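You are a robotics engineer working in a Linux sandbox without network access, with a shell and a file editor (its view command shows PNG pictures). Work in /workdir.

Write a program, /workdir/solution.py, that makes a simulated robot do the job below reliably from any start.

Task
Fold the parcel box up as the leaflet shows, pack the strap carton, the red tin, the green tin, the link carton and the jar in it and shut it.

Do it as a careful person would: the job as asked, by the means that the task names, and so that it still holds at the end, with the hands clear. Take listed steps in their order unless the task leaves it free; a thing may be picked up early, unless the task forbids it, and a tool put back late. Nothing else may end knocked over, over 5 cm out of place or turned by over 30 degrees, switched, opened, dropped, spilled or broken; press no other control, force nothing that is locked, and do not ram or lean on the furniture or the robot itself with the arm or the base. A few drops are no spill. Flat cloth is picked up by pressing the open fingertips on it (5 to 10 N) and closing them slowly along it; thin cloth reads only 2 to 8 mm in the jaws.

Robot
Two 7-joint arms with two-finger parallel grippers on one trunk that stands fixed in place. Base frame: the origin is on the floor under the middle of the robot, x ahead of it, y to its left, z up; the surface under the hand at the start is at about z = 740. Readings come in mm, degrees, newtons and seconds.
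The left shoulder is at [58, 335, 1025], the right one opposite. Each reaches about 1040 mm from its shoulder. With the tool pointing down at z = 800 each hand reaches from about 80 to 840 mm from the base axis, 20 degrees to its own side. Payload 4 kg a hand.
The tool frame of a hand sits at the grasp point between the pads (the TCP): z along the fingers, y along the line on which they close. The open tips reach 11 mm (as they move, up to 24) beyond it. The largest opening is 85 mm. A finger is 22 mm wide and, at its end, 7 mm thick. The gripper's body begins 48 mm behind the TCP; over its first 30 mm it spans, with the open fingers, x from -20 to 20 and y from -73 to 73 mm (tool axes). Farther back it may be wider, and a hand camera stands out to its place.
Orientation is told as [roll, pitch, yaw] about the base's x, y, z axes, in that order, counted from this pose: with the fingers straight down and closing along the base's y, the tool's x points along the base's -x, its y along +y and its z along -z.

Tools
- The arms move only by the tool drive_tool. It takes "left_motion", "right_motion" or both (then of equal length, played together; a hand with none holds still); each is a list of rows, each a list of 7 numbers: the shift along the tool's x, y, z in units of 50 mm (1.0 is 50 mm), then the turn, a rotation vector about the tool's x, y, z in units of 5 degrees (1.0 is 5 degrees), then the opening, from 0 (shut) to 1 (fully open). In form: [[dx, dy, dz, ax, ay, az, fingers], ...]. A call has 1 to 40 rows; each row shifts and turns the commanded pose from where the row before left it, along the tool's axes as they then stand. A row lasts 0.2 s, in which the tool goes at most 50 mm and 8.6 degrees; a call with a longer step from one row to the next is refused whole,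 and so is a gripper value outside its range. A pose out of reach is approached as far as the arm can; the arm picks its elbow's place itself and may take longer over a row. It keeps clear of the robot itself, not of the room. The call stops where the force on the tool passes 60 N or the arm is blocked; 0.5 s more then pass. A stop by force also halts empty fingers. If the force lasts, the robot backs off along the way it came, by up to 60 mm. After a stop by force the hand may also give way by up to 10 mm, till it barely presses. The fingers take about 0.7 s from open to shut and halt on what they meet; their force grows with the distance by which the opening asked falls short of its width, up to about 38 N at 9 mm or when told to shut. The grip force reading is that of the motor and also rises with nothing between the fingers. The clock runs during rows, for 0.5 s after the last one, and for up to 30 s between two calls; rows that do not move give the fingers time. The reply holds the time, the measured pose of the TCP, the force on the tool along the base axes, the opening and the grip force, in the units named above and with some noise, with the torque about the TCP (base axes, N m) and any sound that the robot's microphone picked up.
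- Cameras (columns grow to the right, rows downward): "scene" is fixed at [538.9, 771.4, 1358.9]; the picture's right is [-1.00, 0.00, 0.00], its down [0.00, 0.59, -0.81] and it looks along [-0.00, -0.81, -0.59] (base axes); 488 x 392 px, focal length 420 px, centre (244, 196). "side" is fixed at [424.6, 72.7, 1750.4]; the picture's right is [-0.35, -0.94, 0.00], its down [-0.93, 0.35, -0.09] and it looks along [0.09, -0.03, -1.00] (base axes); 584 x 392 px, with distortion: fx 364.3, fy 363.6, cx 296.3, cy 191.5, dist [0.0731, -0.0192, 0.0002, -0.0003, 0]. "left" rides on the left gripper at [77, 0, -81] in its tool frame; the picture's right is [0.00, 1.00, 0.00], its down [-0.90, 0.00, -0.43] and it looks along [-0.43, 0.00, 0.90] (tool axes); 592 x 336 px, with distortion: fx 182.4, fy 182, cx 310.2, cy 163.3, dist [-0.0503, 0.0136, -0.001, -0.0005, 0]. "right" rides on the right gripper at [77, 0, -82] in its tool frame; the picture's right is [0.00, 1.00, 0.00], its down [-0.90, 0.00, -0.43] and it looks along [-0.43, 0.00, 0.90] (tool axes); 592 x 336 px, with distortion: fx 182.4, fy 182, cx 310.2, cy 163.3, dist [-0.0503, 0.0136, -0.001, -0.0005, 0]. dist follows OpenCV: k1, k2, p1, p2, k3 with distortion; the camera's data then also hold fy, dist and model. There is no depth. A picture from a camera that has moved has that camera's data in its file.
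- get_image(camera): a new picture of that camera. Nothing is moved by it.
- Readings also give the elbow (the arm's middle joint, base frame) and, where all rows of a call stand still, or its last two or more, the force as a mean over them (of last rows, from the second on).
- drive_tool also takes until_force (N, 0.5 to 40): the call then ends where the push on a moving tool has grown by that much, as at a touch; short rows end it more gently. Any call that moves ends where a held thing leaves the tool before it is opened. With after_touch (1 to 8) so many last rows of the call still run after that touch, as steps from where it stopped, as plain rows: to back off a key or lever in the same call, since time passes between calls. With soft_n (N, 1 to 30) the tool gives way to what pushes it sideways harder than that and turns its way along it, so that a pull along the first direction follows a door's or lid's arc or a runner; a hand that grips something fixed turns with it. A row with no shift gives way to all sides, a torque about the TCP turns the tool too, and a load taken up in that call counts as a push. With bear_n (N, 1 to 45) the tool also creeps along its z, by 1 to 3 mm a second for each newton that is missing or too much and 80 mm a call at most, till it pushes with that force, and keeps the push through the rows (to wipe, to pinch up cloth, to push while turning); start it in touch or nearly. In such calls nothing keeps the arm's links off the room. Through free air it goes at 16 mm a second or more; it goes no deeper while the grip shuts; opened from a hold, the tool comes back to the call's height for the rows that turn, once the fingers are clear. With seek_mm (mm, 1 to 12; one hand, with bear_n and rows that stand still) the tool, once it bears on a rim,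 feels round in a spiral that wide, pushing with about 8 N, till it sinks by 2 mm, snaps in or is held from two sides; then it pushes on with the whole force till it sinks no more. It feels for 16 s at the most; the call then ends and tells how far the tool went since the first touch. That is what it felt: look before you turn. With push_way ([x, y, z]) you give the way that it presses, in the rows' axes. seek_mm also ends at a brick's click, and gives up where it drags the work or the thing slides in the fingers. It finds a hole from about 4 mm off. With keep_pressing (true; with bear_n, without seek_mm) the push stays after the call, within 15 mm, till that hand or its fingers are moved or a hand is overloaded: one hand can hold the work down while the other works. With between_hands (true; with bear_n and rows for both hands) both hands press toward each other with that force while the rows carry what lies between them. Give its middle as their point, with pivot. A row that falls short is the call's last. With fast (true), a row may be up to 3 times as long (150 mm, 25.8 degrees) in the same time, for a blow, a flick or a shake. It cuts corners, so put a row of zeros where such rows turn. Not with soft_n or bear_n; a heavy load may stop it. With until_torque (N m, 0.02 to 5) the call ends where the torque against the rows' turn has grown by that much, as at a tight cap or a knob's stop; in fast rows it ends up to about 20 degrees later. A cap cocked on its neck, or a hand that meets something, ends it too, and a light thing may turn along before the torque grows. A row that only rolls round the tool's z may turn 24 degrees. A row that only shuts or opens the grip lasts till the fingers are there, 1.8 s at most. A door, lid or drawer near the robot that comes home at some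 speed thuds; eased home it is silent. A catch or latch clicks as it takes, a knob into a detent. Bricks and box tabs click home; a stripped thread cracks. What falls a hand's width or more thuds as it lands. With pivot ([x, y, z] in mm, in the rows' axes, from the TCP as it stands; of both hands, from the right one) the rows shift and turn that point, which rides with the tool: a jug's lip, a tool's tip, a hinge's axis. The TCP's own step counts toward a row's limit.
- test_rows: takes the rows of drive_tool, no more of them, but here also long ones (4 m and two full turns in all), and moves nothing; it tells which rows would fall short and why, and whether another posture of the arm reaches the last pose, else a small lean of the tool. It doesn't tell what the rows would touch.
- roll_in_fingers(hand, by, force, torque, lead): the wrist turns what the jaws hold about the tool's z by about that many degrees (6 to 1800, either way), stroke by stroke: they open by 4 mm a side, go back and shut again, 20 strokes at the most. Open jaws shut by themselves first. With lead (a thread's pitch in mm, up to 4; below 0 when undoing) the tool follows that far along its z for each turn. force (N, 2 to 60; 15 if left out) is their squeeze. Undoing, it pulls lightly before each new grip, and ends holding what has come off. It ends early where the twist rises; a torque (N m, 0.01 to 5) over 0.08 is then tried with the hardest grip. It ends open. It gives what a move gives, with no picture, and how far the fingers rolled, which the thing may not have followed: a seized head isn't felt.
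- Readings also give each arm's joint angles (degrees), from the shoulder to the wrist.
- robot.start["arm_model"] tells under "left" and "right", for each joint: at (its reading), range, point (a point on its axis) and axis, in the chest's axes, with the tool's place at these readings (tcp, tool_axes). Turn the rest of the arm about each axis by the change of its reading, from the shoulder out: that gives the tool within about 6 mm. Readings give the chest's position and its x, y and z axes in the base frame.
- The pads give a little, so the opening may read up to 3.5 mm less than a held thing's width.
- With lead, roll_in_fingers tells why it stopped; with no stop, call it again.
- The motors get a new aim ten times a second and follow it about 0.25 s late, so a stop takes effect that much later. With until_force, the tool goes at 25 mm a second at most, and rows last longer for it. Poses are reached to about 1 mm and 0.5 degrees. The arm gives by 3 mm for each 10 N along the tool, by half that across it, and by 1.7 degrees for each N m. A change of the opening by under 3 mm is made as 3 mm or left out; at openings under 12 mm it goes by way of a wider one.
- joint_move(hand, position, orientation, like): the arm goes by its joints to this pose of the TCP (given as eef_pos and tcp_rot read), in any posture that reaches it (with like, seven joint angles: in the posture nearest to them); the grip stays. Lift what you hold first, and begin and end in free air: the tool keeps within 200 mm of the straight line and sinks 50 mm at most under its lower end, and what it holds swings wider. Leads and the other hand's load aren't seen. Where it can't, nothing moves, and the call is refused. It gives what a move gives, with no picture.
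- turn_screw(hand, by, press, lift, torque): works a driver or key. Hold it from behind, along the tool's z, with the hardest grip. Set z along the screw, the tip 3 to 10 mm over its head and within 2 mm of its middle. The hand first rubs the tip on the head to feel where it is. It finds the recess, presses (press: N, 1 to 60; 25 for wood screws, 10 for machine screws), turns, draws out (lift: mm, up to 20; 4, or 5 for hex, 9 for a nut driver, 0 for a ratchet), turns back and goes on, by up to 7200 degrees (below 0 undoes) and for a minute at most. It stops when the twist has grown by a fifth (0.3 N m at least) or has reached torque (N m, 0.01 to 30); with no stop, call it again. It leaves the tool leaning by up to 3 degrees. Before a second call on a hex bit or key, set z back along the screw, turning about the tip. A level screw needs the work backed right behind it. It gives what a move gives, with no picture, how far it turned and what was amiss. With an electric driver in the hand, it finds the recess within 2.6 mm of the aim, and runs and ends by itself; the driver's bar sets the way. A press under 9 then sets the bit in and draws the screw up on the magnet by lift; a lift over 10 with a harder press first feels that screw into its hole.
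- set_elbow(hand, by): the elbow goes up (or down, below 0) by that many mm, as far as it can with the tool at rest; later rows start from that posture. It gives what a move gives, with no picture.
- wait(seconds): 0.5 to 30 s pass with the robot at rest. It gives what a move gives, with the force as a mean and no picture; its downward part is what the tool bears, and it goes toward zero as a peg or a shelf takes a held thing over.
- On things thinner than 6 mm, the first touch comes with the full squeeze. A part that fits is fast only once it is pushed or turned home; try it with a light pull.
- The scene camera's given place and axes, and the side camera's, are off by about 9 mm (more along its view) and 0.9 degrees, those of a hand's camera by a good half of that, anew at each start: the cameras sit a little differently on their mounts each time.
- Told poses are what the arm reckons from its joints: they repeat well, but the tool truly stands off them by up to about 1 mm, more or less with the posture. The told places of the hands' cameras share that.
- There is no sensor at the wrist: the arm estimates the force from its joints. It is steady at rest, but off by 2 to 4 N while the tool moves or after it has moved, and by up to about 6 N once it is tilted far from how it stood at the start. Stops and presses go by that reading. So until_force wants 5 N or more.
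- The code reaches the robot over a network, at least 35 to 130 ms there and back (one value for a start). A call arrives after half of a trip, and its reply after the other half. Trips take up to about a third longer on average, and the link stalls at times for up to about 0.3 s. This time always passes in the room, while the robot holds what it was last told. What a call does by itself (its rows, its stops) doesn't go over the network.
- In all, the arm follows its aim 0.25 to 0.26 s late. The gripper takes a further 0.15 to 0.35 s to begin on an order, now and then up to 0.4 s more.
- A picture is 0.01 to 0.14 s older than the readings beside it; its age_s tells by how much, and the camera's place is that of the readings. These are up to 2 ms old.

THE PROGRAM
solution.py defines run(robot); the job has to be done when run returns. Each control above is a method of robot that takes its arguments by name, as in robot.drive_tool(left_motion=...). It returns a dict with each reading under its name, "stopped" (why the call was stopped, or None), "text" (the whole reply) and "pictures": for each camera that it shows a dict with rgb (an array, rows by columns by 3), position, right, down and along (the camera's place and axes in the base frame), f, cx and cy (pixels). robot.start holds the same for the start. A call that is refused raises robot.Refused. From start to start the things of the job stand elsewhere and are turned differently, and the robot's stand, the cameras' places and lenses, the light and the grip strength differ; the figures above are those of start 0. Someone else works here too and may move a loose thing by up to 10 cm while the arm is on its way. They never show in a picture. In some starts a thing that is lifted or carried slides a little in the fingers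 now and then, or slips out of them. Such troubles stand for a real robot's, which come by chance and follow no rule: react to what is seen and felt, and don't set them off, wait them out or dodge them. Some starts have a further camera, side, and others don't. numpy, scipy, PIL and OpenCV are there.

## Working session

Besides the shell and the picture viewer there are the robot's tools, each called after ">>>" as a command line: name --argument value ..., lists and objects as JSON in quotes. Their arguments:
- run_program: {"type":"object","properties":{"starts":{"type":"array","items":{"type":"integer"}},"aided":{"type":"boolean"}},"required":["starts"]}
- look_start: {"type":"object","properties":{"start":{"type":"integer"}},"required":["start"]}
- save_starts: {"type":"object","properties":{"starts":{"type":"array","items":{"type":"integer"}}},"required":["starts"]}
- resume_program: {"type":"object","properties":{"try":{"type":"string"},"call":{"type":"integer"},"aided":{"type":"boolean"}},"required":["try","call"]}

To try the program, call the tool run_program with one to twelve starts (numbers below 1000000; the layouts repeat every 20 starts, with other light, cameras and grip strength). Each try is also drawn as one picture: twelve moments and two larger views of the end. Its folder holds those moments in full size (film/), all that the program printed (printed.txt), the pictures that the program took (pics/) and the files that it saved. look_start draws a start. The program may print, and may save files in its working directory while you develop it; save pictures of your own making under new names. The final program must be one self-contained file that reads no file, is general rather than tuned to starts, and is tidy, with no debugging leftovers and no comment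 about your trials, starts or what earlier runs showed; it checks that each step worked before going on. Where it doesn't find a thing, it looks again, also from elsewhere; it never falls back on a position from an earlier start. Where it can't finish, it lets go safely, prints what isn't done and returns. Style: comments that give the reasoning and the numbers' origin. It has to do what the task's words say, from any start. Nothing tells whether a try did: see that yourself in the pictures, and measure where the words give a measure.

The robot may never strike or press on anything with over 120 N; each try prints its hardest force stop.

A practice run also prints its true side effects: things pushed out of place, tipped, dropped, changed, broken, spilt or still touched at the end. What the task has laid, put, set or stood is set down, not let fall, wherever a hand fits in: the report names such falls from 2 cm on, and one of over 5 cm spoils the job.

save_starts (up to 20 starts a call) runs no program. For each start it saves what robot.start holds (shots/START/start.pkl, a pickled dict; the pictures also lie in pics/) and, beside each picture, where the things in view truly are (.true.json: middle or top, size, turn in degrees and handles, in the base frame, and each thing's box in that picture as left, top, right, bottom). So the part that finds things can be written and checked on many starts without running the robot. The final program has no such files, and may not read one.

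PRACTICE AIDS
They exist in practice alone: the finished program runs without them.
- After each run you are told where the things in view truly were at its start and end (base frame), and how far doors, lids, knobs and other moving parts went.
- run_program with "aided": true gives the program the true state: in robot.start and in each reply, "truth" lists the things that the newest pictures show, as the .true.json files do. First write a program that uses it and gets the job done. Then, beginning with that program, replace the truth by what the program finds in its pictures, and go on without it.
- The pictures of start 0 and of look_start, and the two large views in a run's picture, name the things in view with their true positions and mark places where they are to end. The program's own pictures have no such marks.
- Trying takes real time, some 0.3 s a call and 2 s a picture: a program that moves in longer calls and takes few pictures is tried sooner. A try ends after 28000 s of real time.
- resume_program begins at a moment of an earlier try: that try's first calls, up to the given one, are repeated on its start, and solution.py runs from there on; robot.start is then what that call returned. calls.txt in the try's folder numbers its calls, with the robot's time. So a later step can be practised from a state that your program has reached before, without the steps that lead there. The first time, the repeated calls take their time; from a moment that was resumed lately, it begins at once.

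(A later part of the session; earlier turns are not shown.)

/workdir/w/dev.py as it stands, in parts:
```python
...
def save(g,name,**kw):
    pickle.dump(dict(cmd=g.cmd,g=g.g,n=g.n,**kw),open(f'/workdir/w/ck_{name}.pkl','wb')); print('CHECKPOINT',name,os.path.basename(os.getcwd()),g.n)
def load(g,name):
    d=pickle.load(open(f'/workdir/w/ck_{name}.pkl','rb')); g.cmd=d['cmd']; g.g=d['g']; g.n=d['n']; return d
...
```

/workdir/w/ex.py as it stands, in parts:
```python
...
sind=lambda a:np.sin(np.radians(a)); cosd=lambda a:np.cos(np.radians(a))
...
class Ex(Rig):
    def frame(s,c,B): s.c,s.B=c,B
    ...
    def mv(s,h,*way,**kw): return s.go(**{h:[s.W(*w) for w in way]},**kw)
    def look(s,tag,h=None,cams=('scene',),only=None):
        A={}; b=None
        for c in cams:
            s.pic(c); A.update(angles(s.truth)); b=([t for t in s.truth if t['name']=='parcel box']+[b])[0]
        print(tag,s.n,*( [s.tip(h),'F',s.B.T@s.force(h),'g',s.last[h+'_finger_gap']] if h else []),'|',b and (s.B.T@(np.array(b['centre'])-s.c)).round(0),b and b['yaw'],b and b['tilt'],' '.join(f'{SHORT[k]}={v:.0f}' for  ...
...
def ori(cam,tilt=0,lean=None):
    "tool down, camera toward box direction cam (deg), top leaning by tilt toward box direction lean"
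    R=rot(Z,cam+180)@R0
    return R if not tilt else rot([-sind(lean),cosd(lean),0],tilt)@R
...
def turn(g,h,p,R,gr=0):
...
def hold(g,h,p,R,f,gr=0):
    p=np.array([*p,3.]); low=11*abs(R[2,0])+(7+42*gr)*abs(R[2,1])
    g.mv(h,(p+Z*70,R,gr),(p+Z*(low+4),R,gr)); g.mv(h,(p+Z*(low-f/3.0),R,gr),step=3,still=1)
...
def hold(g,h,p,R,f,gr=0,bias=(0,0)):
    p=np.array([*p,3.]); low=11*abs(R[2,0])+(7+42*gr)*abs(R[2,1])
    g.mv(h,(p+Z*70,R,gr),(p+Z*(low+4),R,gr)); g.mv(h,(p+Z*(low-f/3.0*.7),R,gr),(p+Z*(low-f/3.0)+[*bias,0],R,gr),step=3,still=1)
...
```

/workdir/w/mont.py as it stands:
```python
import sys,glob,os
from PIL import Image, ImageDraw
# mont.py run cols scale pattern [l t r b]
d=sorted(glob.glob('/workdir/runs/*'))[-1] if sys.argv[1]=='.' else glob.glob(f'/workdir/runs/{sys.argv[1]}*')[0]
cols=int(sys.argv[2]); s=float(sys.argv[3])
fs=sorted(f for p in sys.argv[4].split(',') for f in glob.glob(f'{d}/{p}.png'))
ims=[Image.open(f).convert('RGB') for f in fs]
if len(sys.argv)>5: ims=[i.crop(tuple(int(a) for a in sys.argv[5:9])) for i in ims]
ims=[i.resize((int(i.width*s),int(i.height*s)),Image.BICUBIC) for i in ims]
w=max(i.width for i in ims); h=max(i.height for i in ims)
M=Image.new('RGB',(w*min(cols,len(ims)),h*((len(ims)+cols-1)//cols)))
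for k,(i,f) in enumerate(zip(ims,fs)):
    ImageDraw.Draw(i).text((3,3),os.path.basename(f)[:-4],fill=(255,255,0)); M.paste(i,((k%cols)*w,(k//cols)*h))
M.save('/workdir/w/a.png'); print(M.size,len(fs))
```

```bash
cd /workdir; cat >> w/ex.py <<'E'

def front2(g):
    w,h='right','left'; RW=ori(0,1.5,90); RH=ori(-30,30,150)
    turn(g,h,(-15,45,130),RH,0); hold(g,h,(-15,45),RH,40,0,(0,-3))
    turn(g,w,(0,-175,120),RW)
    o=('F','T','I','Ls','Rs','Lf','Rf')
    g.mv(w,((0,-174,6),RW)); g.mv(w,((0,-172,-2.5),RW),step=3,still=1)
    g.mv(w,((0,-151,-2.5),RW),step=4,still=1); g.look('pre',w,(h,),o)
    g.mv(w,((0,-150,12),RW),step=4,still=1); g.look('12',w,(h,),o)
    g.mv(w,((0,-146,26),RW),step=4,still=1); g.look('26',w,(h,),o)
    g.mv(w,((0,-139,38),RW),step=4,still=1); g.look('38',w,(h,),o)
    g.mv(w,((0,-165,30),RW),((0,-176,15),RW),((0,-174,2),RW),step=8); g.look('rest',w,(h,),o)
    for y,z in ((-160,2),(-148,14),(-135,30),(-120,44),(-100,56),(-85,60),(-70,62),(-55,60),(-45,54)):
        g.mv(w,((0,y,z),RW),step=5); g.look(y,w,(h,),o)
E
cat > solution.py <<'E'
import sys; sys.path.insert(0,'/workdir/w')
from ex import *
def run(robot):
    g=Ex(robot); d=load(g,'ears'); g.frame(d['c']+[2,0,0],d['B'])
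    front2(g); save(g,'over',c=g.c,B=g.B)
E
```

```text
(no output)
```

>>> resume_program --try "runs/014_start17" --call 101 --aided true

```text
start 17: the program ran to its end; ended at 237 s after 34 calls; force stops 0; side effects: post is still touched; picture: runs/017_start17/film.png
truly, at the start (base frame, mm): parcel box middle [428.0, 11.0, 741.0], turned -94.0 degrees; strap carton middle [389.0, 269.0, 749.0], turned -45.0 degrees; parcel box inside top [430.0, 10.0, 743.0], turned -94.0 degrees; red tin middle [250.0, 263.0, 752.0], turned -135.0 degrees; green tin middle [291.0, -189.0, 752.0], turned 27.0 degrees; link carton middle [473.0, -269.0, 749.0], turned -45.0 degrees; jar middle [443.0, -204.0, 754.0], turned -139.0 degrees; parcel box right back ear middle [510.0, -123.0, 741.0], turned to 0.0 degrees (shut 90.0, open 0.0); parcel box left back ear middle [526.0, 132.0, 741.0], turned to 0.0 degrees (shut 90.0, open 0.0); parcel box right side middle [420.0, -117.0, 741.0], turned to 0.0 degrees (shut 90.0, open 0.0); parcel box left side middle [436.0, 138.0, 741.0], turned to 0.0 degrees (shut 90.0, open 0.0); parcel box right lid wing middle [599.0, -119.0, 741.0], turned to 0.0 degrees (shut 90.0, open 0.0); parcel box left lid wing middle [614.0, 117.0, 741.0], turned to 0.0 degrees (shut 90.0, open 0.0); parcel box right front ear middle [327.0, -111.0, 741.0], turned to -0.0 degrees (shut 90.0, open 0.0); parcel box left front ear middle [344.0, 144.0, 741.0], turned to -0.0 degrees (shut 90.0, open 0.0); parcel box back wall middle [519.0, 5.0, 741.0], turned to -0.0 degrees (shut 90.0, open 0.0)
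truly, at the end (base frame, mm): parcel box middle [435.0, 8.0, 741.0], turned -93.0 degrees; strap carton middle [389.0, 269.0, 749.0], turned -45.0 degrees; parcel box inside top [437.0, 8.0, 743.0], turned -93.0 degrees; red tin middle [250.0, 263.0, 752.0], turned -135.0 degrees; green tin middle [291.0, -189.0, 752.0], turned 27.0 degrees; link carton middle [473.0, -269.0, 749.0], turned -45.0 degrees; jar middle [443.0, -204.0, 754.0], turned -139.0 degrees; parcel box back wall middle [525.0, 4.0, 741.0], turned to 0.2 degrees (shut 90.0, open 0.0); parcel box left back ear middle [507.0, 92.0, 768.0], turned to 86.2 degrees (shut 90.0, open 0.0); parcel box front wall middle [345.0, 13.0, 747.0], turned to 14.0 degrees (shut 90.0, open 0.0); parcel box inner wall middle [310.0, 15.0, 776.0], turned to 0.0 degrees (shut 90.0, open 0.0); parcel box wall top middle [322.0, 14.0, 755.0], turned to 45.8 degrees (shut 90.0, open 0.0); parcel box left side middle [441.0, 119.0, 763.0], turned to 77.6 degrees (shut 90.0, open 0.0); parcel box left front ear middle [370.0, 97.0, 768.0], turned to 82.7 degrees (shut 90.0, open 0.0); parcel box right front ear middle [362.0, -71.0, 767.0], turned to 83.5 degrees (shut 90.0, open 0.0); parcel box right back ear middle [498.0, -81.0, 766.0], turned to 85.5 degrees (shut 90.0, open 0.0)
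truly, parts that move: parcel box right back ear turns from 90 (shut) to 0 (open) degrees: 0 at the start, 0 to 85.5 on the way, 85.5 at the end; parcel box left back ear turns from 90 (shut) to 0 (open) degrees: 0 at the start, 0 to 86.3 on the way, 86.2 at the end; parcel box right side turns from 90 (shut) to 0 (open) degrees: 0 at the start, 0 to 81.1 on the way, 81.1 at the end; parcel box left side turns from 90 (shut) to 0 (open) degrees: 0 at the start, 0 to 77.6 on the way, 77.6 at the end; parcel box right lid wing turns from 90 (shut) to 0 (open) degrees: 0 at the start, 0 to 0 on the way, 0 at the end; parcel box left lid wing turns from 90 (shut) to 0 (open) degrees: 0 at the start, 0 to 0 on the way, 0 at the end; parcel box right front ear turns from 90 (shut) to 0 (open) degrees: -0 at the start, -0 to 83.6 on the way, 83.5 at the end; parcel box left front ear turns from 90 (shut) to 0 (open) degrees: -0 at the start, -0 to 82.8 on the way, 82.7 at the end
pre 109 [   0.4 -162.5   -0.2] F [  1.7 -16.9   8.5] g 0.0 | [1. 2. 1.] -93.0 0 Ls=78 Lf=83 Rf=84
12 111 [   1.9 -159.2   10.9] F [  2.5 -13.7   2. ] g 0.0 | [2. 4. 1.] -93.0 0 I=4 T=4 F=3 Ls=78 Lf=83 Rf=84
26 113 [   1.9 -154.7   25.5] F [  2.5 -12.9   1.7] g 0.0 | [2. 4. 1.] -93.0 0 I=9 T=10 F=7 Ls=78 Lf=83 Rf=84
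38 115 [   1.8 -147.3   37.7] F [  2.3 -13.3   3.9] g 0.0 | [2. 5. 1.] -93.0 0 I=14 T=21 F=9 Ls=78 Lf=83 Rf=84
rest 117 [  -0.4 -173.7    1.5] F [ 0.7 -0.3  0.2] g 0.0 | [2. 5. 1.] -93.0 0 T=4 Ls=78 Lf=83 Rf=84
-160 119 [   0.9 -161.2    1.6] F [ 2.9 -2.9  0.9] g 0.0 | [2. 4. 1.] -93.0 0 T=4 Ls=78 Lf=83 Rf=84
-148 121 [   0.8 -158.3   12.9] F [  1.3 -15.8   1.2] g 0.0 | [2. 5. 1.] -93.0 0 I=6 T=12 Ls=78 Lf=83 Rf=84
-135 123 [   0.7 -143.5   31.8] F [  2.1 -16.8   8.7] g 0.0 | [2. 5. 1.] -93.0 0 I=15 T=35 Ls=78 Lf=83 Rf=84
-120 125 [   0.4 -122.1   44.4] F [ 0.3 -7.3  3.5] g 0.0 | [2. 5. 1.] -93.0 0 I=13 T=66 F=2 Ls=78 Lf=83 Rf=84
-100 127 [  -0.  -102.5   55.1] F [ 0.1 -5.4  0.8] g 0.0 | [2. 5. 1.] -93.0 0 I=12 T=76 F=17 Ls=78 Lf=83 Rf=84
-85 129 [ -0.2 -87.6  59.6] F [-0.5 -4.1 -0.3] g 0.0 | [2. 5. 1.] -93.0 0 I=11 T=81 F=28 Ls=78 Lf=83 Rf=84
-70 131 [ -0.8 -72.   62.2] F [ 0.4 -4.1 -0.1] g 0.0 | [2. 5. 1.] -93.0 0 I=10 T=86 F=38 Ls=78 Lf=83 Rf=84
-55 133 [ -0.  -54.8  59.8] F [ 1.4 -0.   0.1] g 0.0 | [2. 5. 1.] -93.0 0 F=14 T=46 Ls=78 Lf=83 Rf=84
-45 135 [  0.  -45.3  54. ] F [ 0.5 -1.  -0.6] g 0.0 | [2. 5. 1.] -93.0 0 F=14 T=46 Ls=78 Lf=83 Rf=84
CHECKPOINT over 017_start17 135
```

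```bash
cd /workdir; cat >> w/ex.py <<'E'

def front3(g):
    w,h='right','left'; RW=ori(0,1.5,90); RH=ori(-30,30,150)
    turn(g,h,(-15,45,130),RH,0); hold(g,h,(-15,45),RH,40,0,(0,-5))
    def P(y,z,gap=46): return ((0,y-gap/2,z),RW,gap/85.3)   # y: pad face of the inner finger
    turn(g,w,(0,-200,120),RW,46/85.3)
    o=('F','T','I','Ls','Rs','Lf','Rf')
    g.mv(w,P(-174,6)); g.mv(w,P(-172,-2.5),step=3,still=1)
    g.mv(w,P(-152,-2.5),step=4,still=1); g.look('pre',w,(h,),o)
    for y,z,gap in ((-150,16,46),(-142,34,46),(-120,36,46),(-100,36,46),(-76,38,46),(-72,50,46),(-55,53,46),(-42,50,46),(-40,38,46),(-41,32,30),(-50,20,21),(-58,12,13),(-63,12,5)):
        g.mv(w,P(y,z,gap),step=4,still=2 if gap<46 else 0); g.look((y,z),w,(h,),o)
E
sed -i 's/front2(g)/front3(g)/' solution.py
```

```text
(no output)
```

>>> resume_program --try "runs/014_start17" --call 101 --aided true

```text
start 17: the program ran to its end; ended at 238 s after 34 calls; force stops 0; side effects: post is still touched; picture: runs/018_start17/film.png
truly, at the start (base frame, mm): parcel box middle [428.0, 11.0, 741.0], turned -94.0 degrees; strap carton middle [389.0, 269.0, 749.0], turned -45.0 degrees; parcel box inside top [430.0, 10.0, 743.0], turned -94.0 degrees; red tin middle [250.0, 263.0, 752.0], turned -135.0 degrees; green tin middle [291.0, -189.0, 752.0], turned 27.0 degrees; link carton middle [473.0, -269.0, 749.0], turned -45.0 degrees; jar middle [443.0, -204.0, 754.0], turned -139.0 degrees; parcel box right back ear middle [510.0, -123.0, 741.0], turned to 0.0 degrees (shut 90.0, open 0.0); parcel box left back ear middle [526.0, 132.0, 741.0], turned to 0.0 degrees (shut 90.0, open 0.0); parcel box right side middle [420.0, -117.0, 741.0], turned to 0.0 degrees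 (shut 90.0, open 0.0); parcel box left side middle [436.0, 138.0, 741.0], turned to 0.0 degrees (shut 90.0, open 0.0); parcel box right lid wing middle [599.0, -119.0, 741.0], turned to 0.0 degrees (shut 90.0, open 0.0); parcel box left lid wing middle [614.0, 117.0, 741.0], turned to 0.0 degrees (shut 90.0, open 0.0); parcel box right front ear middle [327.0, -111.0, 741.0], turned to -0.0 degrees (shut 90.0, open 0.0); parcel box left front ear middle [344.0, 144.0, 741.0], turned to -0.0 degrees (shut 90.0, open 0.0); parcel box back wall middle [519.0, 5.0, 741.0], turned to -0.0 degrees (shut 90.0, open 0.0)
truly, at the end (base frame, mm): parcel box middle [429.0, 9.0, 741.0], turned -94.0 degrees; strap carton middle [389.0, 269.0, 749.0], turned -45.0 degrees; parcel box inside top [431.0, 9.0, 743.0], turned -94.0 degrees; red tin middle [250.0, 263.0, 752.0], turned -135.0 degrees; green tin middle [291.0, -189.0, 752.0], turned 27.0 degrees; link carton middle [473.0, -269.0, 749.0], turned -45.0 degrees; jar middle [443.0, -204.0, 754.0], turned -139.0 degrees; parcel box front wall middle [339.0, 15.0, 742.0], turned to -0.0 degrees (shut 90.0, open 0.0); parcel box back wall middle [520.0, 4.0, 741.0], turned to 0.2 degrees (shut 90.0, open 0.0); parcel box wall top middle [314.0, 17.0, 742.0], turned to 0.3 degrees (shut 90.0, open 0.0); parcel box left back ear middle [502.0, 92.0, 768.0], turned to 86.2 degrees (shut 90.0, open 0.0); parcel box inner wall middle [290.0, 18.0, 742.0], turned to 0.3 degrees (shut 90.0, open 0.0); parcel box left front ear middle [366.0, 98.0, 768.0], turned to 82.7 degrees (shut 90.0, open 0.0); parcel box right front ear middle [356.0, -69.0, 767.0], turned to 83.6 degrees (shut 90.0, open 0.0); parcel box left side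 middle [436.0, 120.0, 763.0], turned to 77.6 degrees (shut 90.0, open 0.0); parcel box right back ear middle [491.0, -81.0, 766.0], turned to 85.5 degrees (shut 90.0, open 0.0)
truly, parts that move: parcel box right back ear turns from 90 (shut) to 0 (open) degrees: 0 at the start, 0 to 85.5 on the way, 85.5 at the end; parcel box left back ear turns from 90 (shut) to 0 (open) degrees: 0 at the start, 0 to 86.3 on the way, 86.2 at the end; parcel box right side turns from 90 (shut) to 0 (open) degrees: 0 at the start, 0 to 81.1 on the way, 81.1 at the end; parcel box left side turns from 90 (shut) to 0 (open) degrees: 0 at the start, 0 to 77.6 on the way, 77.6 at the end; parcel box right lid wing turns from 90 (shut) to 0 (open) degrees: 0 at the start, 0 to 0 on the way, 0 at the end; parcel box left lid wing turns from 90 (shut) to 0 (open) degrees: 0 at the start, 0 to 0 on the way, 0 at the end; parcel box right front ear turns from 90 (shut) to 0 (open) degrees: -0 at the start, -0 to 83.6 on the way, 83.6 at the end; parcel box left front ear turns from 90 (shut) to 0 (open) degrees: -0 at the start, -0 to 82.8 on the way, 82.7 at the end
pre 109 [  -0.8 -179.9    0.5] F [ 2.1 -8.7 11.8] g 48.5 | [ 1. -0.  1.] -94.0 0 F=1 Ls=78 Lf=83 Rf=84
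(-150, 16) 111 [   0.3 -176.    15.1] F [ 1.5 -6.6  0.1] g 47.5 | [ 1. -0.  1.] -94.0 0 I=4 T=4 F=7 Ls=78 Lf=83 Rf=84
(-142, 34) 113 [  -0.6 -165.1   34.1] F [ 0.5 -0.6 -2.2] g 46.9 | [ 1. -0.  1.] -94.0 0 Ls=78 Lf=83 Rf=84
(-120, 36) 115 [  -0.  -143.3   35.9] F [ 0.5 -2.9  0.9] g 46.9 | [ 1. -0.  1.] -94.0 0 Ls=78 Lf=83 Rf=84
(-100, 36) 117 [  -0.1 -123.    35. ] F [ 0.3 -0.5  0. ] g 46.9 | [ 1. -0.  1.] -94.0 0 Ls=78 Lf=83 Rf=84
(-76, 38) 119 [ -0.1 -99.3  37.7] F [ 3.1 -1.6 -1.1] g 46.9 | [ 1. -0.  1.] -94.0 0 Lf=83 Rf=84 Ls=78
(-72, 50) 121 [  0.1 -94.9  50. ] F [ 1.5 -2.8 -3. ] g 46.9 | [2. 0. 1.] -94.0 0 Lf=83 Ls=78 Rf=84
(-55, 53) 123 [ -0.6 -78.1  53. ] F [ 1.3 -2.9 -0.7] g 46.9 | [2. 0. 1.] -94.0 0 Lf=83 Rf=84 Ls=78
(-42, 50) 125 [ -0.7 -64.9  49.7] F [ 0.7 -0.9 -0.8] g 46.9 | [2. 0. 1.] -94.0 0 Lf=83 Rf=84 Ls=78
(-40, 38) 127 [ -0.4 -62.6  37.8] F [ 0.6 -2.7  0.9] g 46.9 | [ 2. -1.  1.] -94.0 0 Lf=83 Rf=84 Ls=78 Rs=81
(-41, 32) 129 [  0.2 -56.2  31.3] F [ 0.1 -1.8  0.5] g 30.0 | [ 2. -1.  1.] -94.0 0 Lf=83 Rf=84 Ls=78 Rs=81
(-50, 20) 131 [ -0.2 -60.4  19.8] F [ 0.5 -1.4  0.8] g 20.8 | [ 2. -1.  1.] -94.0 0 Lf=83 Rf=84 Ls=78 Rs=81
(-58, 12) 133 [  0.1 -64.7  11.8] F [ 0.4 -0.3  1.2] g 12.9 | [ 2. -1.  1.] -94.0 0 Lf=83 Rf=84 Ls=78 Rs=81
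(-63, 12) 135 [  0.  -65.1  11.7] F [ 0.4 -0.4  1.2] g 5.6 | [ 2. -1.  1.] -94.0 0 Lf=83 Rf=84 Ls=78 Rs=81
CHECKPOINT over 018_start17 135
```

```bash
cd /workdir; cat >> w/ex.py <<'E'

def front4(g):
    w,h='right','left'; RW=ori(0,1.5,90); RH=ori(-30,30,150)
    turn(g,h,(-15,45,130),RH,0); hold(g,h,(-15,45),RH,40,0,(0,-5))
    def P(y,z,gap=0): return ((0,y-gap/2,z),RW,gap/85.3)   # y: pad face of the inner finger
    turn(g,w,(0,-175,120),RW,0)
    o=('F','T','I','Ls','Rs','Lf','Rf')
    g.mv(w,P(-174,6)); g.mv(w,P(-172,-2.5),step=3,still=1)
    g.mv(w,P(-151,-2.5),P(-150,12),P(-146,26),P(-139,36),step=4); g.look('up',w,(h,),o)
    for y,z,gap in ((-120,36,0),(-100,36,0),(-76,38,0),(-72,50,0),(-55,53,0),(-42,50,0),(-40,48,46),(-40,38,46),(-41,32,30),(-50,20,21),(-58,12,13),(-63,12,5)):
        g.mv(w,P(y,z,gap),step=4,still=2 if gap else 0); g.look((y,z),w,(h,),o)
E
sed -i 's/front3(g)/front4(g)/' solution.py
```

```text
(no output)
```

>>> resume_program --try "runs/014_start17" --call 101 --aided true

```text
start 17: the program ran to its end; ended at 238 s after 32 calls; force stops 0; side effects: post is still touched; picture: runs/019_start17/film.png
truly, at the start (base frame, mm): parcel box middle [428.0, 11.0, 741.0], turned -94.0 degrees; strap carton middle [389.0, 269.0, 749.0], turned -45.0 degrees; parcel box inside top [430.0, 10.0, 743.0], turned -94.0 degrees; red tin middle [250.0, 263.0, 752.0], turned -135.0 degrees; green tin middle [291.0, -189.0, 752.0], turned 27.0 degrees; link carton middle [473.0, -269.0, 749.0], turned -45.0 degrees; jar middle [443.0, -204.0, 754.0], turned -139.0 degrees; parcel box right back ear middle [510.0, -123.0, 741.0], turned to 0.0 degrees (shut 90.0, open 0.0); parcel box left back ear middle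 [526.0, 132.0, 741.0], turned to 0.0 degrees (shut 90.0, open 0.0); parcel box right side middle [420.0, -117.0, 741.0], turned to 0.0 degrees (shut 90.0, open 0.0); parcel box left side middle [436.0, 138.0, 741.0], turned to 0.0 degrees (shut 90.0, open 0.0); parcel box right lid wing middle [599.0, -119.0, 741.0], turned to 0.0 degrees (shut 90.0, open 0.0); parcel box left lid wing middle [614.0, 117.0, 741.0], turned to 0.0 degrees (shut 90.0, open 0.0); parcel box right front ear middle [327.0, -111.0, 741.0], turned to -0.0 degrees (shut 90.0, open 0.0); parcel box left front ear middle [344.0, 144.0, 741.0], turned to -0.0 degrees (shut 90.0, open 0.0); parcel box back wall middle [519.0, 5.0, 741.0], turned to -0.0 degrees (shut 90.0, open 0.0)
truly, at the end (base frame, mm): parcel box middle [432.0, 8.0, 741.0], turned -93.0 degrees; strap carton middle [389.0, 269.0, 749.0], turned -45.0 degrees; parcel box inside top [434.0, 8.0, 743.0], turned -93.0 degrees; red tin middle [250.0, 263.0, 752.0], turned -135.0 degrees; green tin middle [291.0, -189.0, 752.0], turned 27.0 degrees; link carton middle [473.0, -269.0, 749.0], turned -45.0 degrees; jar middle [443.0, -204.0, 754.0], turned -139.0 degrees; parcel box front wall middle [341.0, 13.0, 742.0], turned to 0.5 degrees (shut 90.0, open 0.0); parcel box wall top middle [319.0, 15.0, 745.0], turned to 62.9 degrees (shut 90.0, open 0.0); parcel box back wall middle [523.0, 3.0, 741.0], turned to 0.2 degrees (shut 90.0, open 0.0); parcel box inner wall middle [308.0, 15.0, 767.0], turned to 0.6 degrees (shut 90.0, open 0.0); parcel box left back ear middle [504.0, 92.0, 768.0], turned to 86.2 degrees (shut 90.0, open 0.0); parcel box left front ear middle [368.0, 97.0, 768.0], turned to 82.8 degrees (shut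 90.0, open 0.0); parcel box right front ear middle [359.0, -71.0, 767.0], turned to 83.7 degrees (shut 90.0, open 0.0); parcel box left side middle [438.0, 119.0, 763.0], turned to 77.6 degrees (shut 90.0, open 0.0); parcel box right back ear middle [495.0, -81.0, 766.0], turned to 85.5 degrees (shut 90.0, open 0.0)
truly, parts that move: parcel box right back ear turns from 90 (shut) to 0 (open) degrees: 0 at the start, 0 to 85.5 on the way, 85.5 at the end; parcel box left back ear turns from 90 (shut) to 0 (open) degrees: 0 at the start, 0 to 86.3 on the way, 86.2 at the end; parcel box right side turns from 90 (shut) to 0 (open) degrees: 0 at the start, 0 to 81.1 on the way, 81.1 at the end; parcel box left side turns from 90 (shut) to 0 (open) degrees: 0 at the start, 0 to 77.6 on the way, 77.6 at the end; parcel box right lid wing turns from 90 (shut) to 0 (open) degrees: 0 at the start, 0 to 0 on the way, 0 at the end; parcel box left lid wing turns from 90 (shut) to 0 (open) degrees: 0 at the start, 0 to 0 on the way, 0 at the end; parcel box right front ear turns from 90 (shut) to 0 (open) degrees: -0 at the start, -0 to 85.1 on the way, 83.7 at the end; parcel box left front ear turns from 90 (shut) to 0 (open) degrees: -0 at the start, -0 to 85.1 on the way, 82.8 at the end
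up 109 [   2.4 -147.3   35.7] F [  3.5 -14.1   6.5] g 0.0 | [1. 3. 1.] -93.0 0 I=15 T=28 F=4 Ls=78 Lf=83 Rf=84
(-120, 36) 111 [   1.8 -125.4   44.4] F [ 7.7 -9.9 20.8] g 0.0 | [1. 3. 1.] -93.0 0 I=15 T=63 Ls=78 Lf=83 Rf=84
(-100, 36) 113 [  0.3 -98.6  39.7] F [ 3.8 -2.5 10.7] g 0.0 | [1. 3. 1.] -93.0 0 I=12 T=104 Lf=83 Ls=78 Rf=84
(-76, 38) 115 [ -0.3 -78.1  37.5] F [ 0.3 -3.5  0.9] g 0.0 | [1. 3. 1.] -93.0 0 I=10 F=7 T=124 Lf=85 Rf=85 Ls=78
(-72, 50) 117 [  0.1 -71.9  50.3] F [ 2.  -0.5 -0.3] g 0.0 | [1. 3. 1.] -93.0 0 T=63 Lf=83 Ls=78 Rf=84
(-55, 53) 119 [  0.2 -55.4  52.6] F [ 0.4 -2.2 -1.8] g 0.0 | [2. 3. 1.] -93.0 0 T=63 Lf=83 Ls=78 Rf=84
(-42, 50) 121 [  0.1 -41.6  49.7] F [-0.1 -1.8 -1. ] g 0.0 | [2. 3. 1.] -93.0 0 Lf=83 Ls=78 T=63 Rf=84 Rs=81
(-40, 48) 123 [ -0.2 -63.6  48.3] F [-0.5 -0.5 -0.8] g 45.5 | [2. 3. 1.] -93.0 0 T=63 Lf=83 Rf=84 Ls=78
(-40, 38) 125 [  0.6 -63.1  38. ] F [-0.8 -3.2  0.8] g 45.5 | [2. 2. 1.] -93.0 0 T=63 Lf=83 Rf=84 Ls=78
(-41, 32) 127 [  0.2 -56.6  31.8] F [-0.3 -2.6  1.2] g 29.7 | [2. 2. 1.] -93.0 0 T=63 Lf=83 Rf=84 Ls=78 Rs=81
(-50, 20) 129 [ -0.2 -60.7  20.2] F [-0.1 -1.1  0.4] g 20.5 | [2. 2. 1.] -93.0 0 T=63 Lf=83 Rf=84 Ls=78 Rs=81
(-58, 12) 131 [  0.2 -64.7  12.1] F [-0.7 -1.  -0.5] g 12.5 | [2. 2. 1.] -93.0 0 T=63 Lf=83 Rf=84 Ls=78 Rs=81
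(-63, 12) 133 [  0.3 -64.8  11.8] F [-0.8 -1.1 -0.4] g 5.3 | [2. 2. 1.] -93.0 0 T=63 Lf=83 Rf=84 Ls=78 Rs=81
CHECKPOINT over 019_start17 133
```

```bash
cd /workdir; cat >> w/ex.py <<'E'

def front5(g):
    w,h='right','left'; RW=ori(0,1.5,90); RH=ori(-30,30,150)
    turn(g,h,(-15,45,130),RH,0); hold(g,h,(-15,45),RH,40,0,(0,-5))
    def P(y,z,gap=0): return ((0,y-gap/2,z),RW,gap/85.3)   # y: pad face of the inner finger
    turn(g,w,(0,-175,120),RW,0)
    o=('F','T','I','Ls','Rs','Lf','Rf')
    g.mv(w,P(-174,6)); g.mv(w,P(-172,-2.5),step=3,still=1)
    g.mv(w,P(-151,-2.5),P(-150,12),P(-146,26),P(-139,36),step=4); g.look('up',w,(h,),o)
    g.mv(w,P(-165,30),P(-176,15),P(-174,0),step=8); g.look('rest',w,(h,),o)
    def A(b): return P(-69-88*cosd(b)-7+8,1.5+88*sind(b)-5-b/9)
    b0=0
    for b in (15,30,45,60,75):
        g.mv(w,*[A(a) for a in np.linspace(max(b0,3),b,4)],step=5); g.look(b,w,(h,),o); b0=b
    for y,z,gap in ((-75,77,0),(-55,74,0),(-42,62,0),(-41,60,46),(-38,46,46),(-38,38,46),(-41,30,30),(-50,20,21),(-58,12,13),(-63,12,5)):
        g.mv(w,P(y,z,gap),step=4,still=2 if gap else 0); g.look((y,z),w,(h,),o)
E
sed -i 's/front4(g)/front5(g)/' solution.py
```

```text
(no output)
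```

>>> resume_program --try "runs/014_start17" --call 101 --aided true

```text
start 17: the program ran to its end; ended at 249 s after 40 calls; force stops 0; side effects: post is still touched; post front is still touched; post inner is still touched; picture: runs/020_start17/film.png
truly, at the start (base frame, mm): parcel box middle [428.0, 11.0, 741.0], turned -94.0 degrees; strap carton middle [389.0, 269.0, 749.0], turned -45.0 degrees; parcel box inside top [430.0, 10.0, 743.0], turned -94.0 degrees; red tin middle [250.0, 263.0, 752.0], turned -135.0 degrees; green tin middle [291.0, -189.0, 752.0], turned 27.0 degrees; link carton middle [473.0, -269.0, 749.0], turned -45.0 degrees; jar middle [443.0, -204.0, 754.0], turned -139.0 degrees; parcel box right back ear middle [510.0, -123.0, 741.0], turned to 0.0 degrees (shut 90.0, open 0.0); parcel box left back ear middle [526.0, 132.0, 741.0], turned to 0.0 degrees (shut 90.0, open 0.0); parcel box right side middle [420.0, -117.0, 741.0], turned to 0.0 degrees (shut 90.0, open 0.0); parcel box left side middle [436.0, 138.0, 741.0], turned to 0.0 degrees (shut 90.0, open 0.0); parcel box right lid wing middle [599.0, -119.0, 741.0], turned to 0.0 degrees (shut 90.0, open 0.0); parcel box left lid wing middle [614.0, 117.0, 741.0], turned to 0.0 degrees (shut 90.0, open 0.0); parcel box right front ear middle [327.0, -111.0, 741.0], turned to -0.0 degrees (shut 90.0, open 0.0); parcel box left front ear middle [344.0, 144.0, 741.0], turned to -0.0 degrees (shut 90.0, open 0.0); parcel box back wall middle [519.0, 5.0, 741.0], turned to -0.0 degrees (shut 90.0, open 0.0)
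truly, at the end (base frame, mm): parcel box middle [433.0, 8.0, 741.0], turned -93.0 degrees; strap carton middle [389.0, 269.0, 749.0], turned -45.0 degrees; parcel box inside top [435.0, 8.0, 743.0], turned -93.0 degrees; red tin middle [250.0, 263.0, 752.0], turned -135.0 degrees; green tin middle [291.0, -189.0, 752.0], turned 27.0 degrees; link carton middle [473.0, -269.0, 749.0], turned -45.0 degrees; jar middle [443.0, -204.0, 754.0], turned -139.0 degrees; parcel box wall top middle [356.0, 12.0, 785.0], turned to 71.9 degrees (shut 90.0, open 0.0); parcel box inner wall middle [379.0, 11.0, 794.0], turned to 13.5 degrees (shut 90.0, open 0.0); parcel box front wall middle [359.0, 12.0, 762.0], turned to 75.3 degrees (shut 90.0, open 0.0); parcel box back wall middle [524.0, 3.0, 741.0], turned to 0.2 degrees (shut 90.0, open 0.0); parcel box left back ear middle [505.0, 90.0, 766.0], turned to 86.2 degrees (shut 90.0, open 0.0); parcel box left front ear middle [370.0, 94.0, 766.0], turned to 86.7 degrees (shut 90.0, open 0.0); parcel box right front ear middle [362.0, -71.0, 766.0], turned to 86.7 degrees (shut 90.0, open 0.0); parcel box left side middle [439.0, 117.0, 763.0], turned to 82.4 degrees (shut 90.0, open 0.0); parcel box right back ear middle [496.0, -80.0, 766.0], turned to 85.5 degrees (shut 90.0, open 0.0)
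truly, parts that move: parcel box right back ear turns from 90 (shut) to 0 (open) degrees: 0 at the start, 0 to 85.5 on the way, 85.5 at the end; parcel box left back ear turns from 90 (shut) to 0 (open) degrees: 0 at the start, 0 to 86.3 on the way, 86.2 at the end; parcel box right side turns from 90 (shut) to 0 (open) degrees: 0 at the start, 0 to 81.8 on the way, 81.8 at the end; parcel box left side turns from 90 (shut) to 0 (open) degrees: 0 at the start, 0 to 82.4 on the way, 82.4 at the end; parcel box right lid wing turns from 90 (shut) to 0 (open) degrees: 0 at the start, 0 to 0 on the way, 0 at the end; parcel box left lid wing turns from 90 (shut) to 0 (open) degrees: 0 at the start, 0 to 0 on the way, 0 at the end; parcel box right front ear turns from 90 (shut) to 0 (open) degrees: -0 at the start, -0 to 101.6 on the way, 86.7 at the end; parcel box left front ear turns from 90 (shut) to 0 (open) degrees: -0 at the start, -0 to 100.1 on the way, 86.7 at the end
up 109 [   2.4 -147.3   35.7] F [  3.5 -14.1   6.5] g 0.0 | [1. 3. 1.] -93.0 0 I=15 T=28 F=4 Ls=78 Lf=83 Rf=84
rest 111 [   0.2 -174.1   -0.2] F [-0.8 -1.9  0.8] g 0.0 | [2. 3. 1.] -93.0 0 T=9 Ls=78 Lf=83 Rf=84
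15 113 [   0.7 -161.5   16.6] F [  1.3 -12.7   2.9] g 0.0 | [2. 4. 1.] -93.0 0 I=9 T=23 Ls=78 Lf=83 Rf=84
30 115 [   0.5 -149.9   36.9] F [ 3.8 -9.4  2.1] g 0.0 | [2. 4. 1.] -93.0 0 I=13 T=32 F=9 Ls=78 Lf=83 Rf=84
45 117 [   0.1 -133.4   52.5] F [ 0.6 -7.5  0.9] g 0.0 | [2. 4. 1.] -93.0 0 I=13 T=42 F=19 Ls=78 Lf=83 Rf=84
60 119 [   0.1 -114.5   65. ] F [ 0.2 -6.9  1.8] g 0.0 | [2. 4. 1.] -93.0 0 I=12 T=46 F=33 Ls=78 Lf=83 Rf=84
75 121 [ -0.5 -92.2  73.3] F [ 0.3 -6.5  2. ] g 0.0 | [2. 4. 1.] -93.0 0 I=10 T=47 F=51 Ls=78 Lf=83 Rf=84
(-75, 77) 123 [ -0.1 -75.3  76.4] F [-2.4 -4.   1.9] g 0.0 | [2. 4. 1.] -93.0 0 I=9 T=43 F=65 Ls=78 Lf=83 Rf=84
(-55, 74) 125 [  0.  -56.1  74.1] F [-0.3 -3.3  2. ] g 0.0 | [2. 4. 1.] -93.0 0 I=8 T=42 F=80 Ls=78 Lf=87 Rf=87
(-42, 62) 127 [ -0.6 -41.9  64.3] F [ 0.3 -2.7  4.9] g 0.0 | [2. 4. 1.] -93.0 0 I=10 T=45 F=92 Ls=79 Lf=100 Rf=102
(-41, 60) 129 [ -0.2 -63.5  62. ] F [ 0.  -0.8  6. ] g 47.2 | [2. 3. 1.] -93.0 0 I=10 T=46 F=92 Ls=79 Lf=100 Rf=100
(-38, 46) 131 [ -0.9 -59.   49.2] F [-0.2 -1.7  9. ] g 48.8 | [2. 3. 1.] -93.0 0 T=55 I=10 F=92 Lf=100 Ls=81 Rf=100
(-38, 38) 133 [ -0.8 -60.2  40.3] F [-0.2 -2.6  7.8] g 49.2 | [2. 3. 1.] -93.0 0 T=52 I=8 F=90 Lf=97 Rf=97 Ls=81
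(-41, 30) 135 [ -0.9 -55.9  33.5] F [ 0.6 -3.2  8.9] g 35.3 | [2. 3. 1.] -93.0 0 T=53 I=9 F=90 Lf=97 Rf=97 Ls=82 Rs=82
(-50, 20) 137 [ -0.8 -57.6  32.8] F [ 5.3 -3.  25.9] g 34.6 | [2. 3. 1.] -93.0 0 T=54 I=11 F=88 Lf=94 Rf=94 Ls=82 Rs=82
(-58, 12) 139 [ -1.1 -60.6  26. ] F [ 7.7 -2.7 29.8] g 38.3 | [2. 3. 1.] -93.0 0 T=63 I=15 F=82 Lf=88 Rf=88 Ls=82
(-63, 12) 141 [ -1.  -66.   23.9] F [ 7.4 -6.4 26.4] g 38.3 | [2. 3. 1.] -93.0 0 T=72 I=14 F=75 Lf=87 Rf=87 Ls=82
CHECKPOINT over 020_start17 141
```

```bash
cd /workdir; ls runs/020_start17/pics | grep png | tail -12; python3 w/mont.py . 2 1 'pics/16[0-9]*,pics/17*' | tail -1
```

```text
147_left.png
149_left.png
151_left.png
154_left.png
156_left.png
158_left.png
160_left.png
162_left.png
164_left.png
166_left.png
169_left.png
171_left.png
(1184, 1008) 6
```

View /workdir/w/a.png

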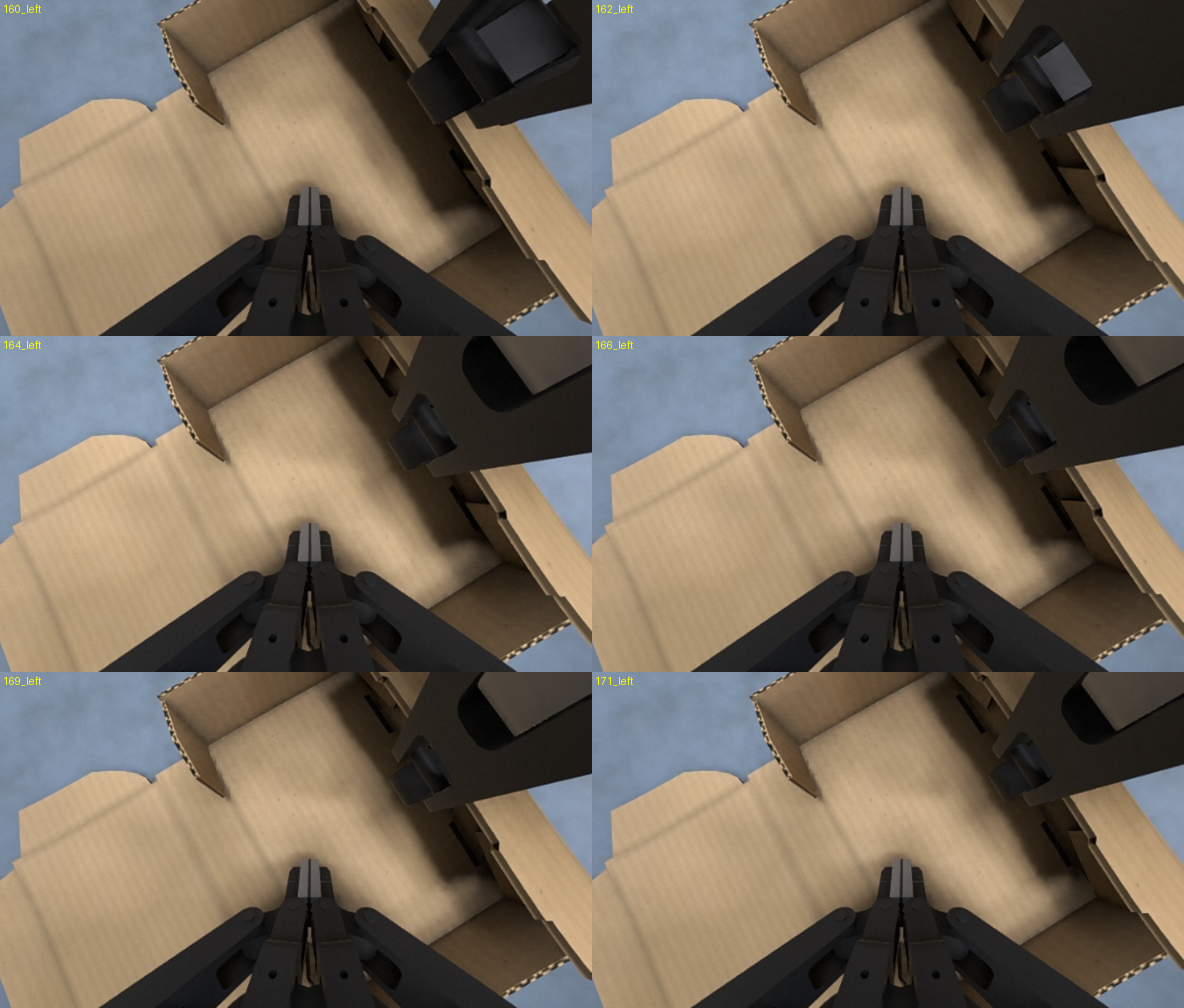

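View /workdir/runs/020_start17/film.png

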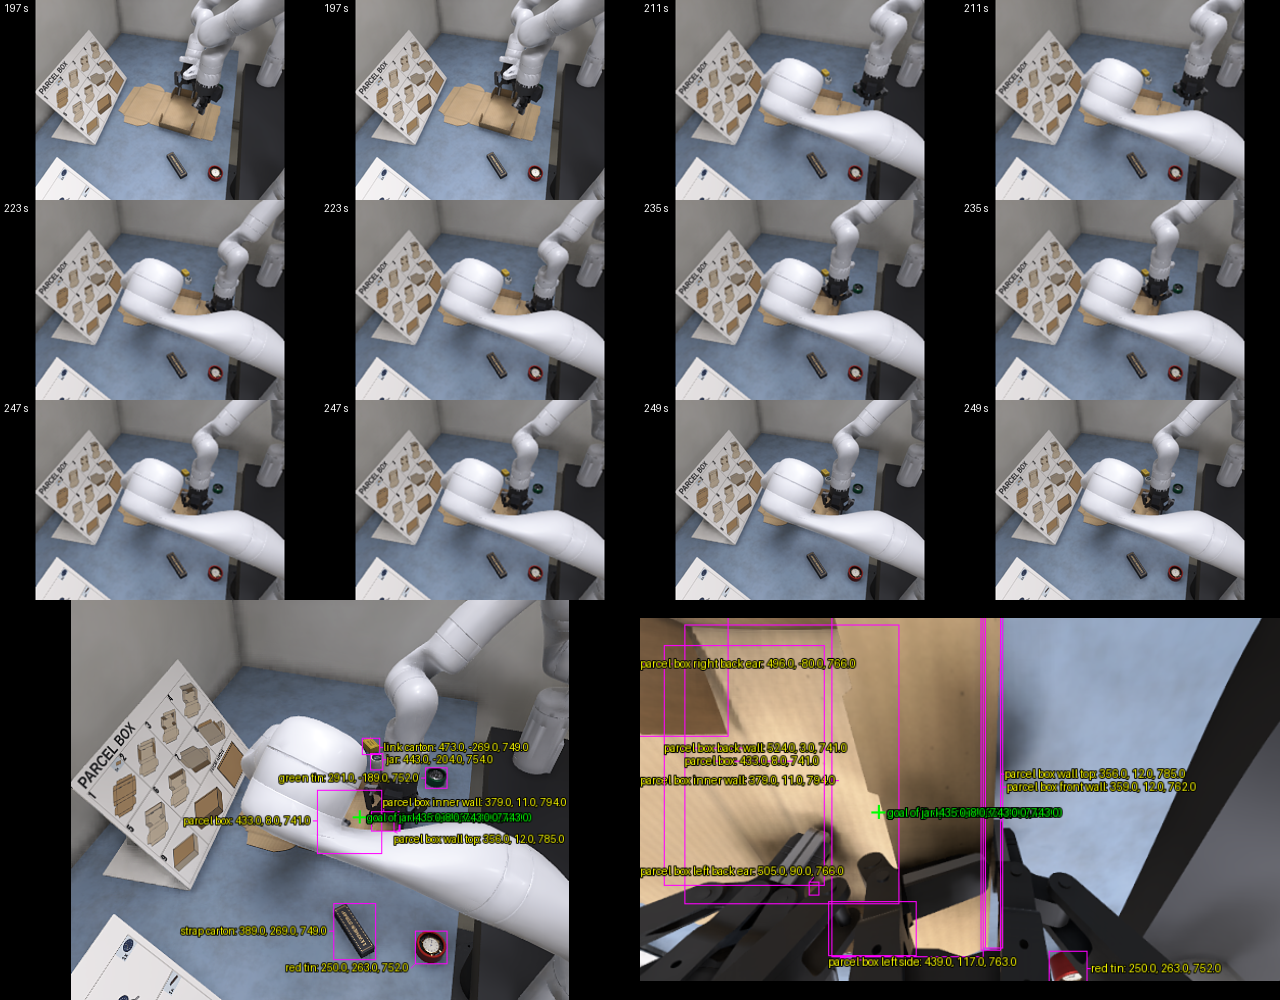

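```bash
cd /workdir; cat >> w/ex.py <<'E'

def front6(g):
    w,h='right','left'; RW=ori(-90,1.5,90); RH=ori(-30,30,150)
    turn(g,h,(-15,52,130),RH,0); hold(g,h,(-15,52),RH,40,0,(0,-8))
    def P(y,z): return ((0,y-11,z),RW,0)   # y: the pushing face
    turn(g,w,(0,-178,120),RW,0)
    o=('F','T','I','Ls','Rs','Lf','Rf')
    g.mv(w,P(-167,6)); g.mv(w,P(-165,-2.5),step=3,still=1)
    g.mv(w,P(-146,-2.5),P(-145,12),P(-141,26),P(-134,36),step=4); g.look('up',w,(h,),o)
    g.mv(w,P(-158,30),P(-169,15),P(-167,0),step=8); g.look('rest',w,(h,),o)
    def A(b): return P(-69-88*cosd(b)+7,1.5+88*sind(b)-5-b/9)
    b0=0
    for b in (30,75):
        g.mv(w,*[A(a) for a in np.linspace(max(b0,3),b,7)],step=5); g.look(b,w,(h,),o); b0=b
    for y,z in ((-68,77),(-48,74),(-35,62),(-28,46),(-22,38),(-18,30),(-19,20),(-27,12),(-34,8),(-40,7),(-46,7)):
        g.mv(w,P(y,z),step=4); g.look((y,z),w,(h,),o)
    g.mv(w,P(-25,10),P(-10,60),step=6); g.look('rest',w,(h,),o)
E
sed -i 's/front5(g)/front6(g)/' solution.py
```

```text
(no output)
```

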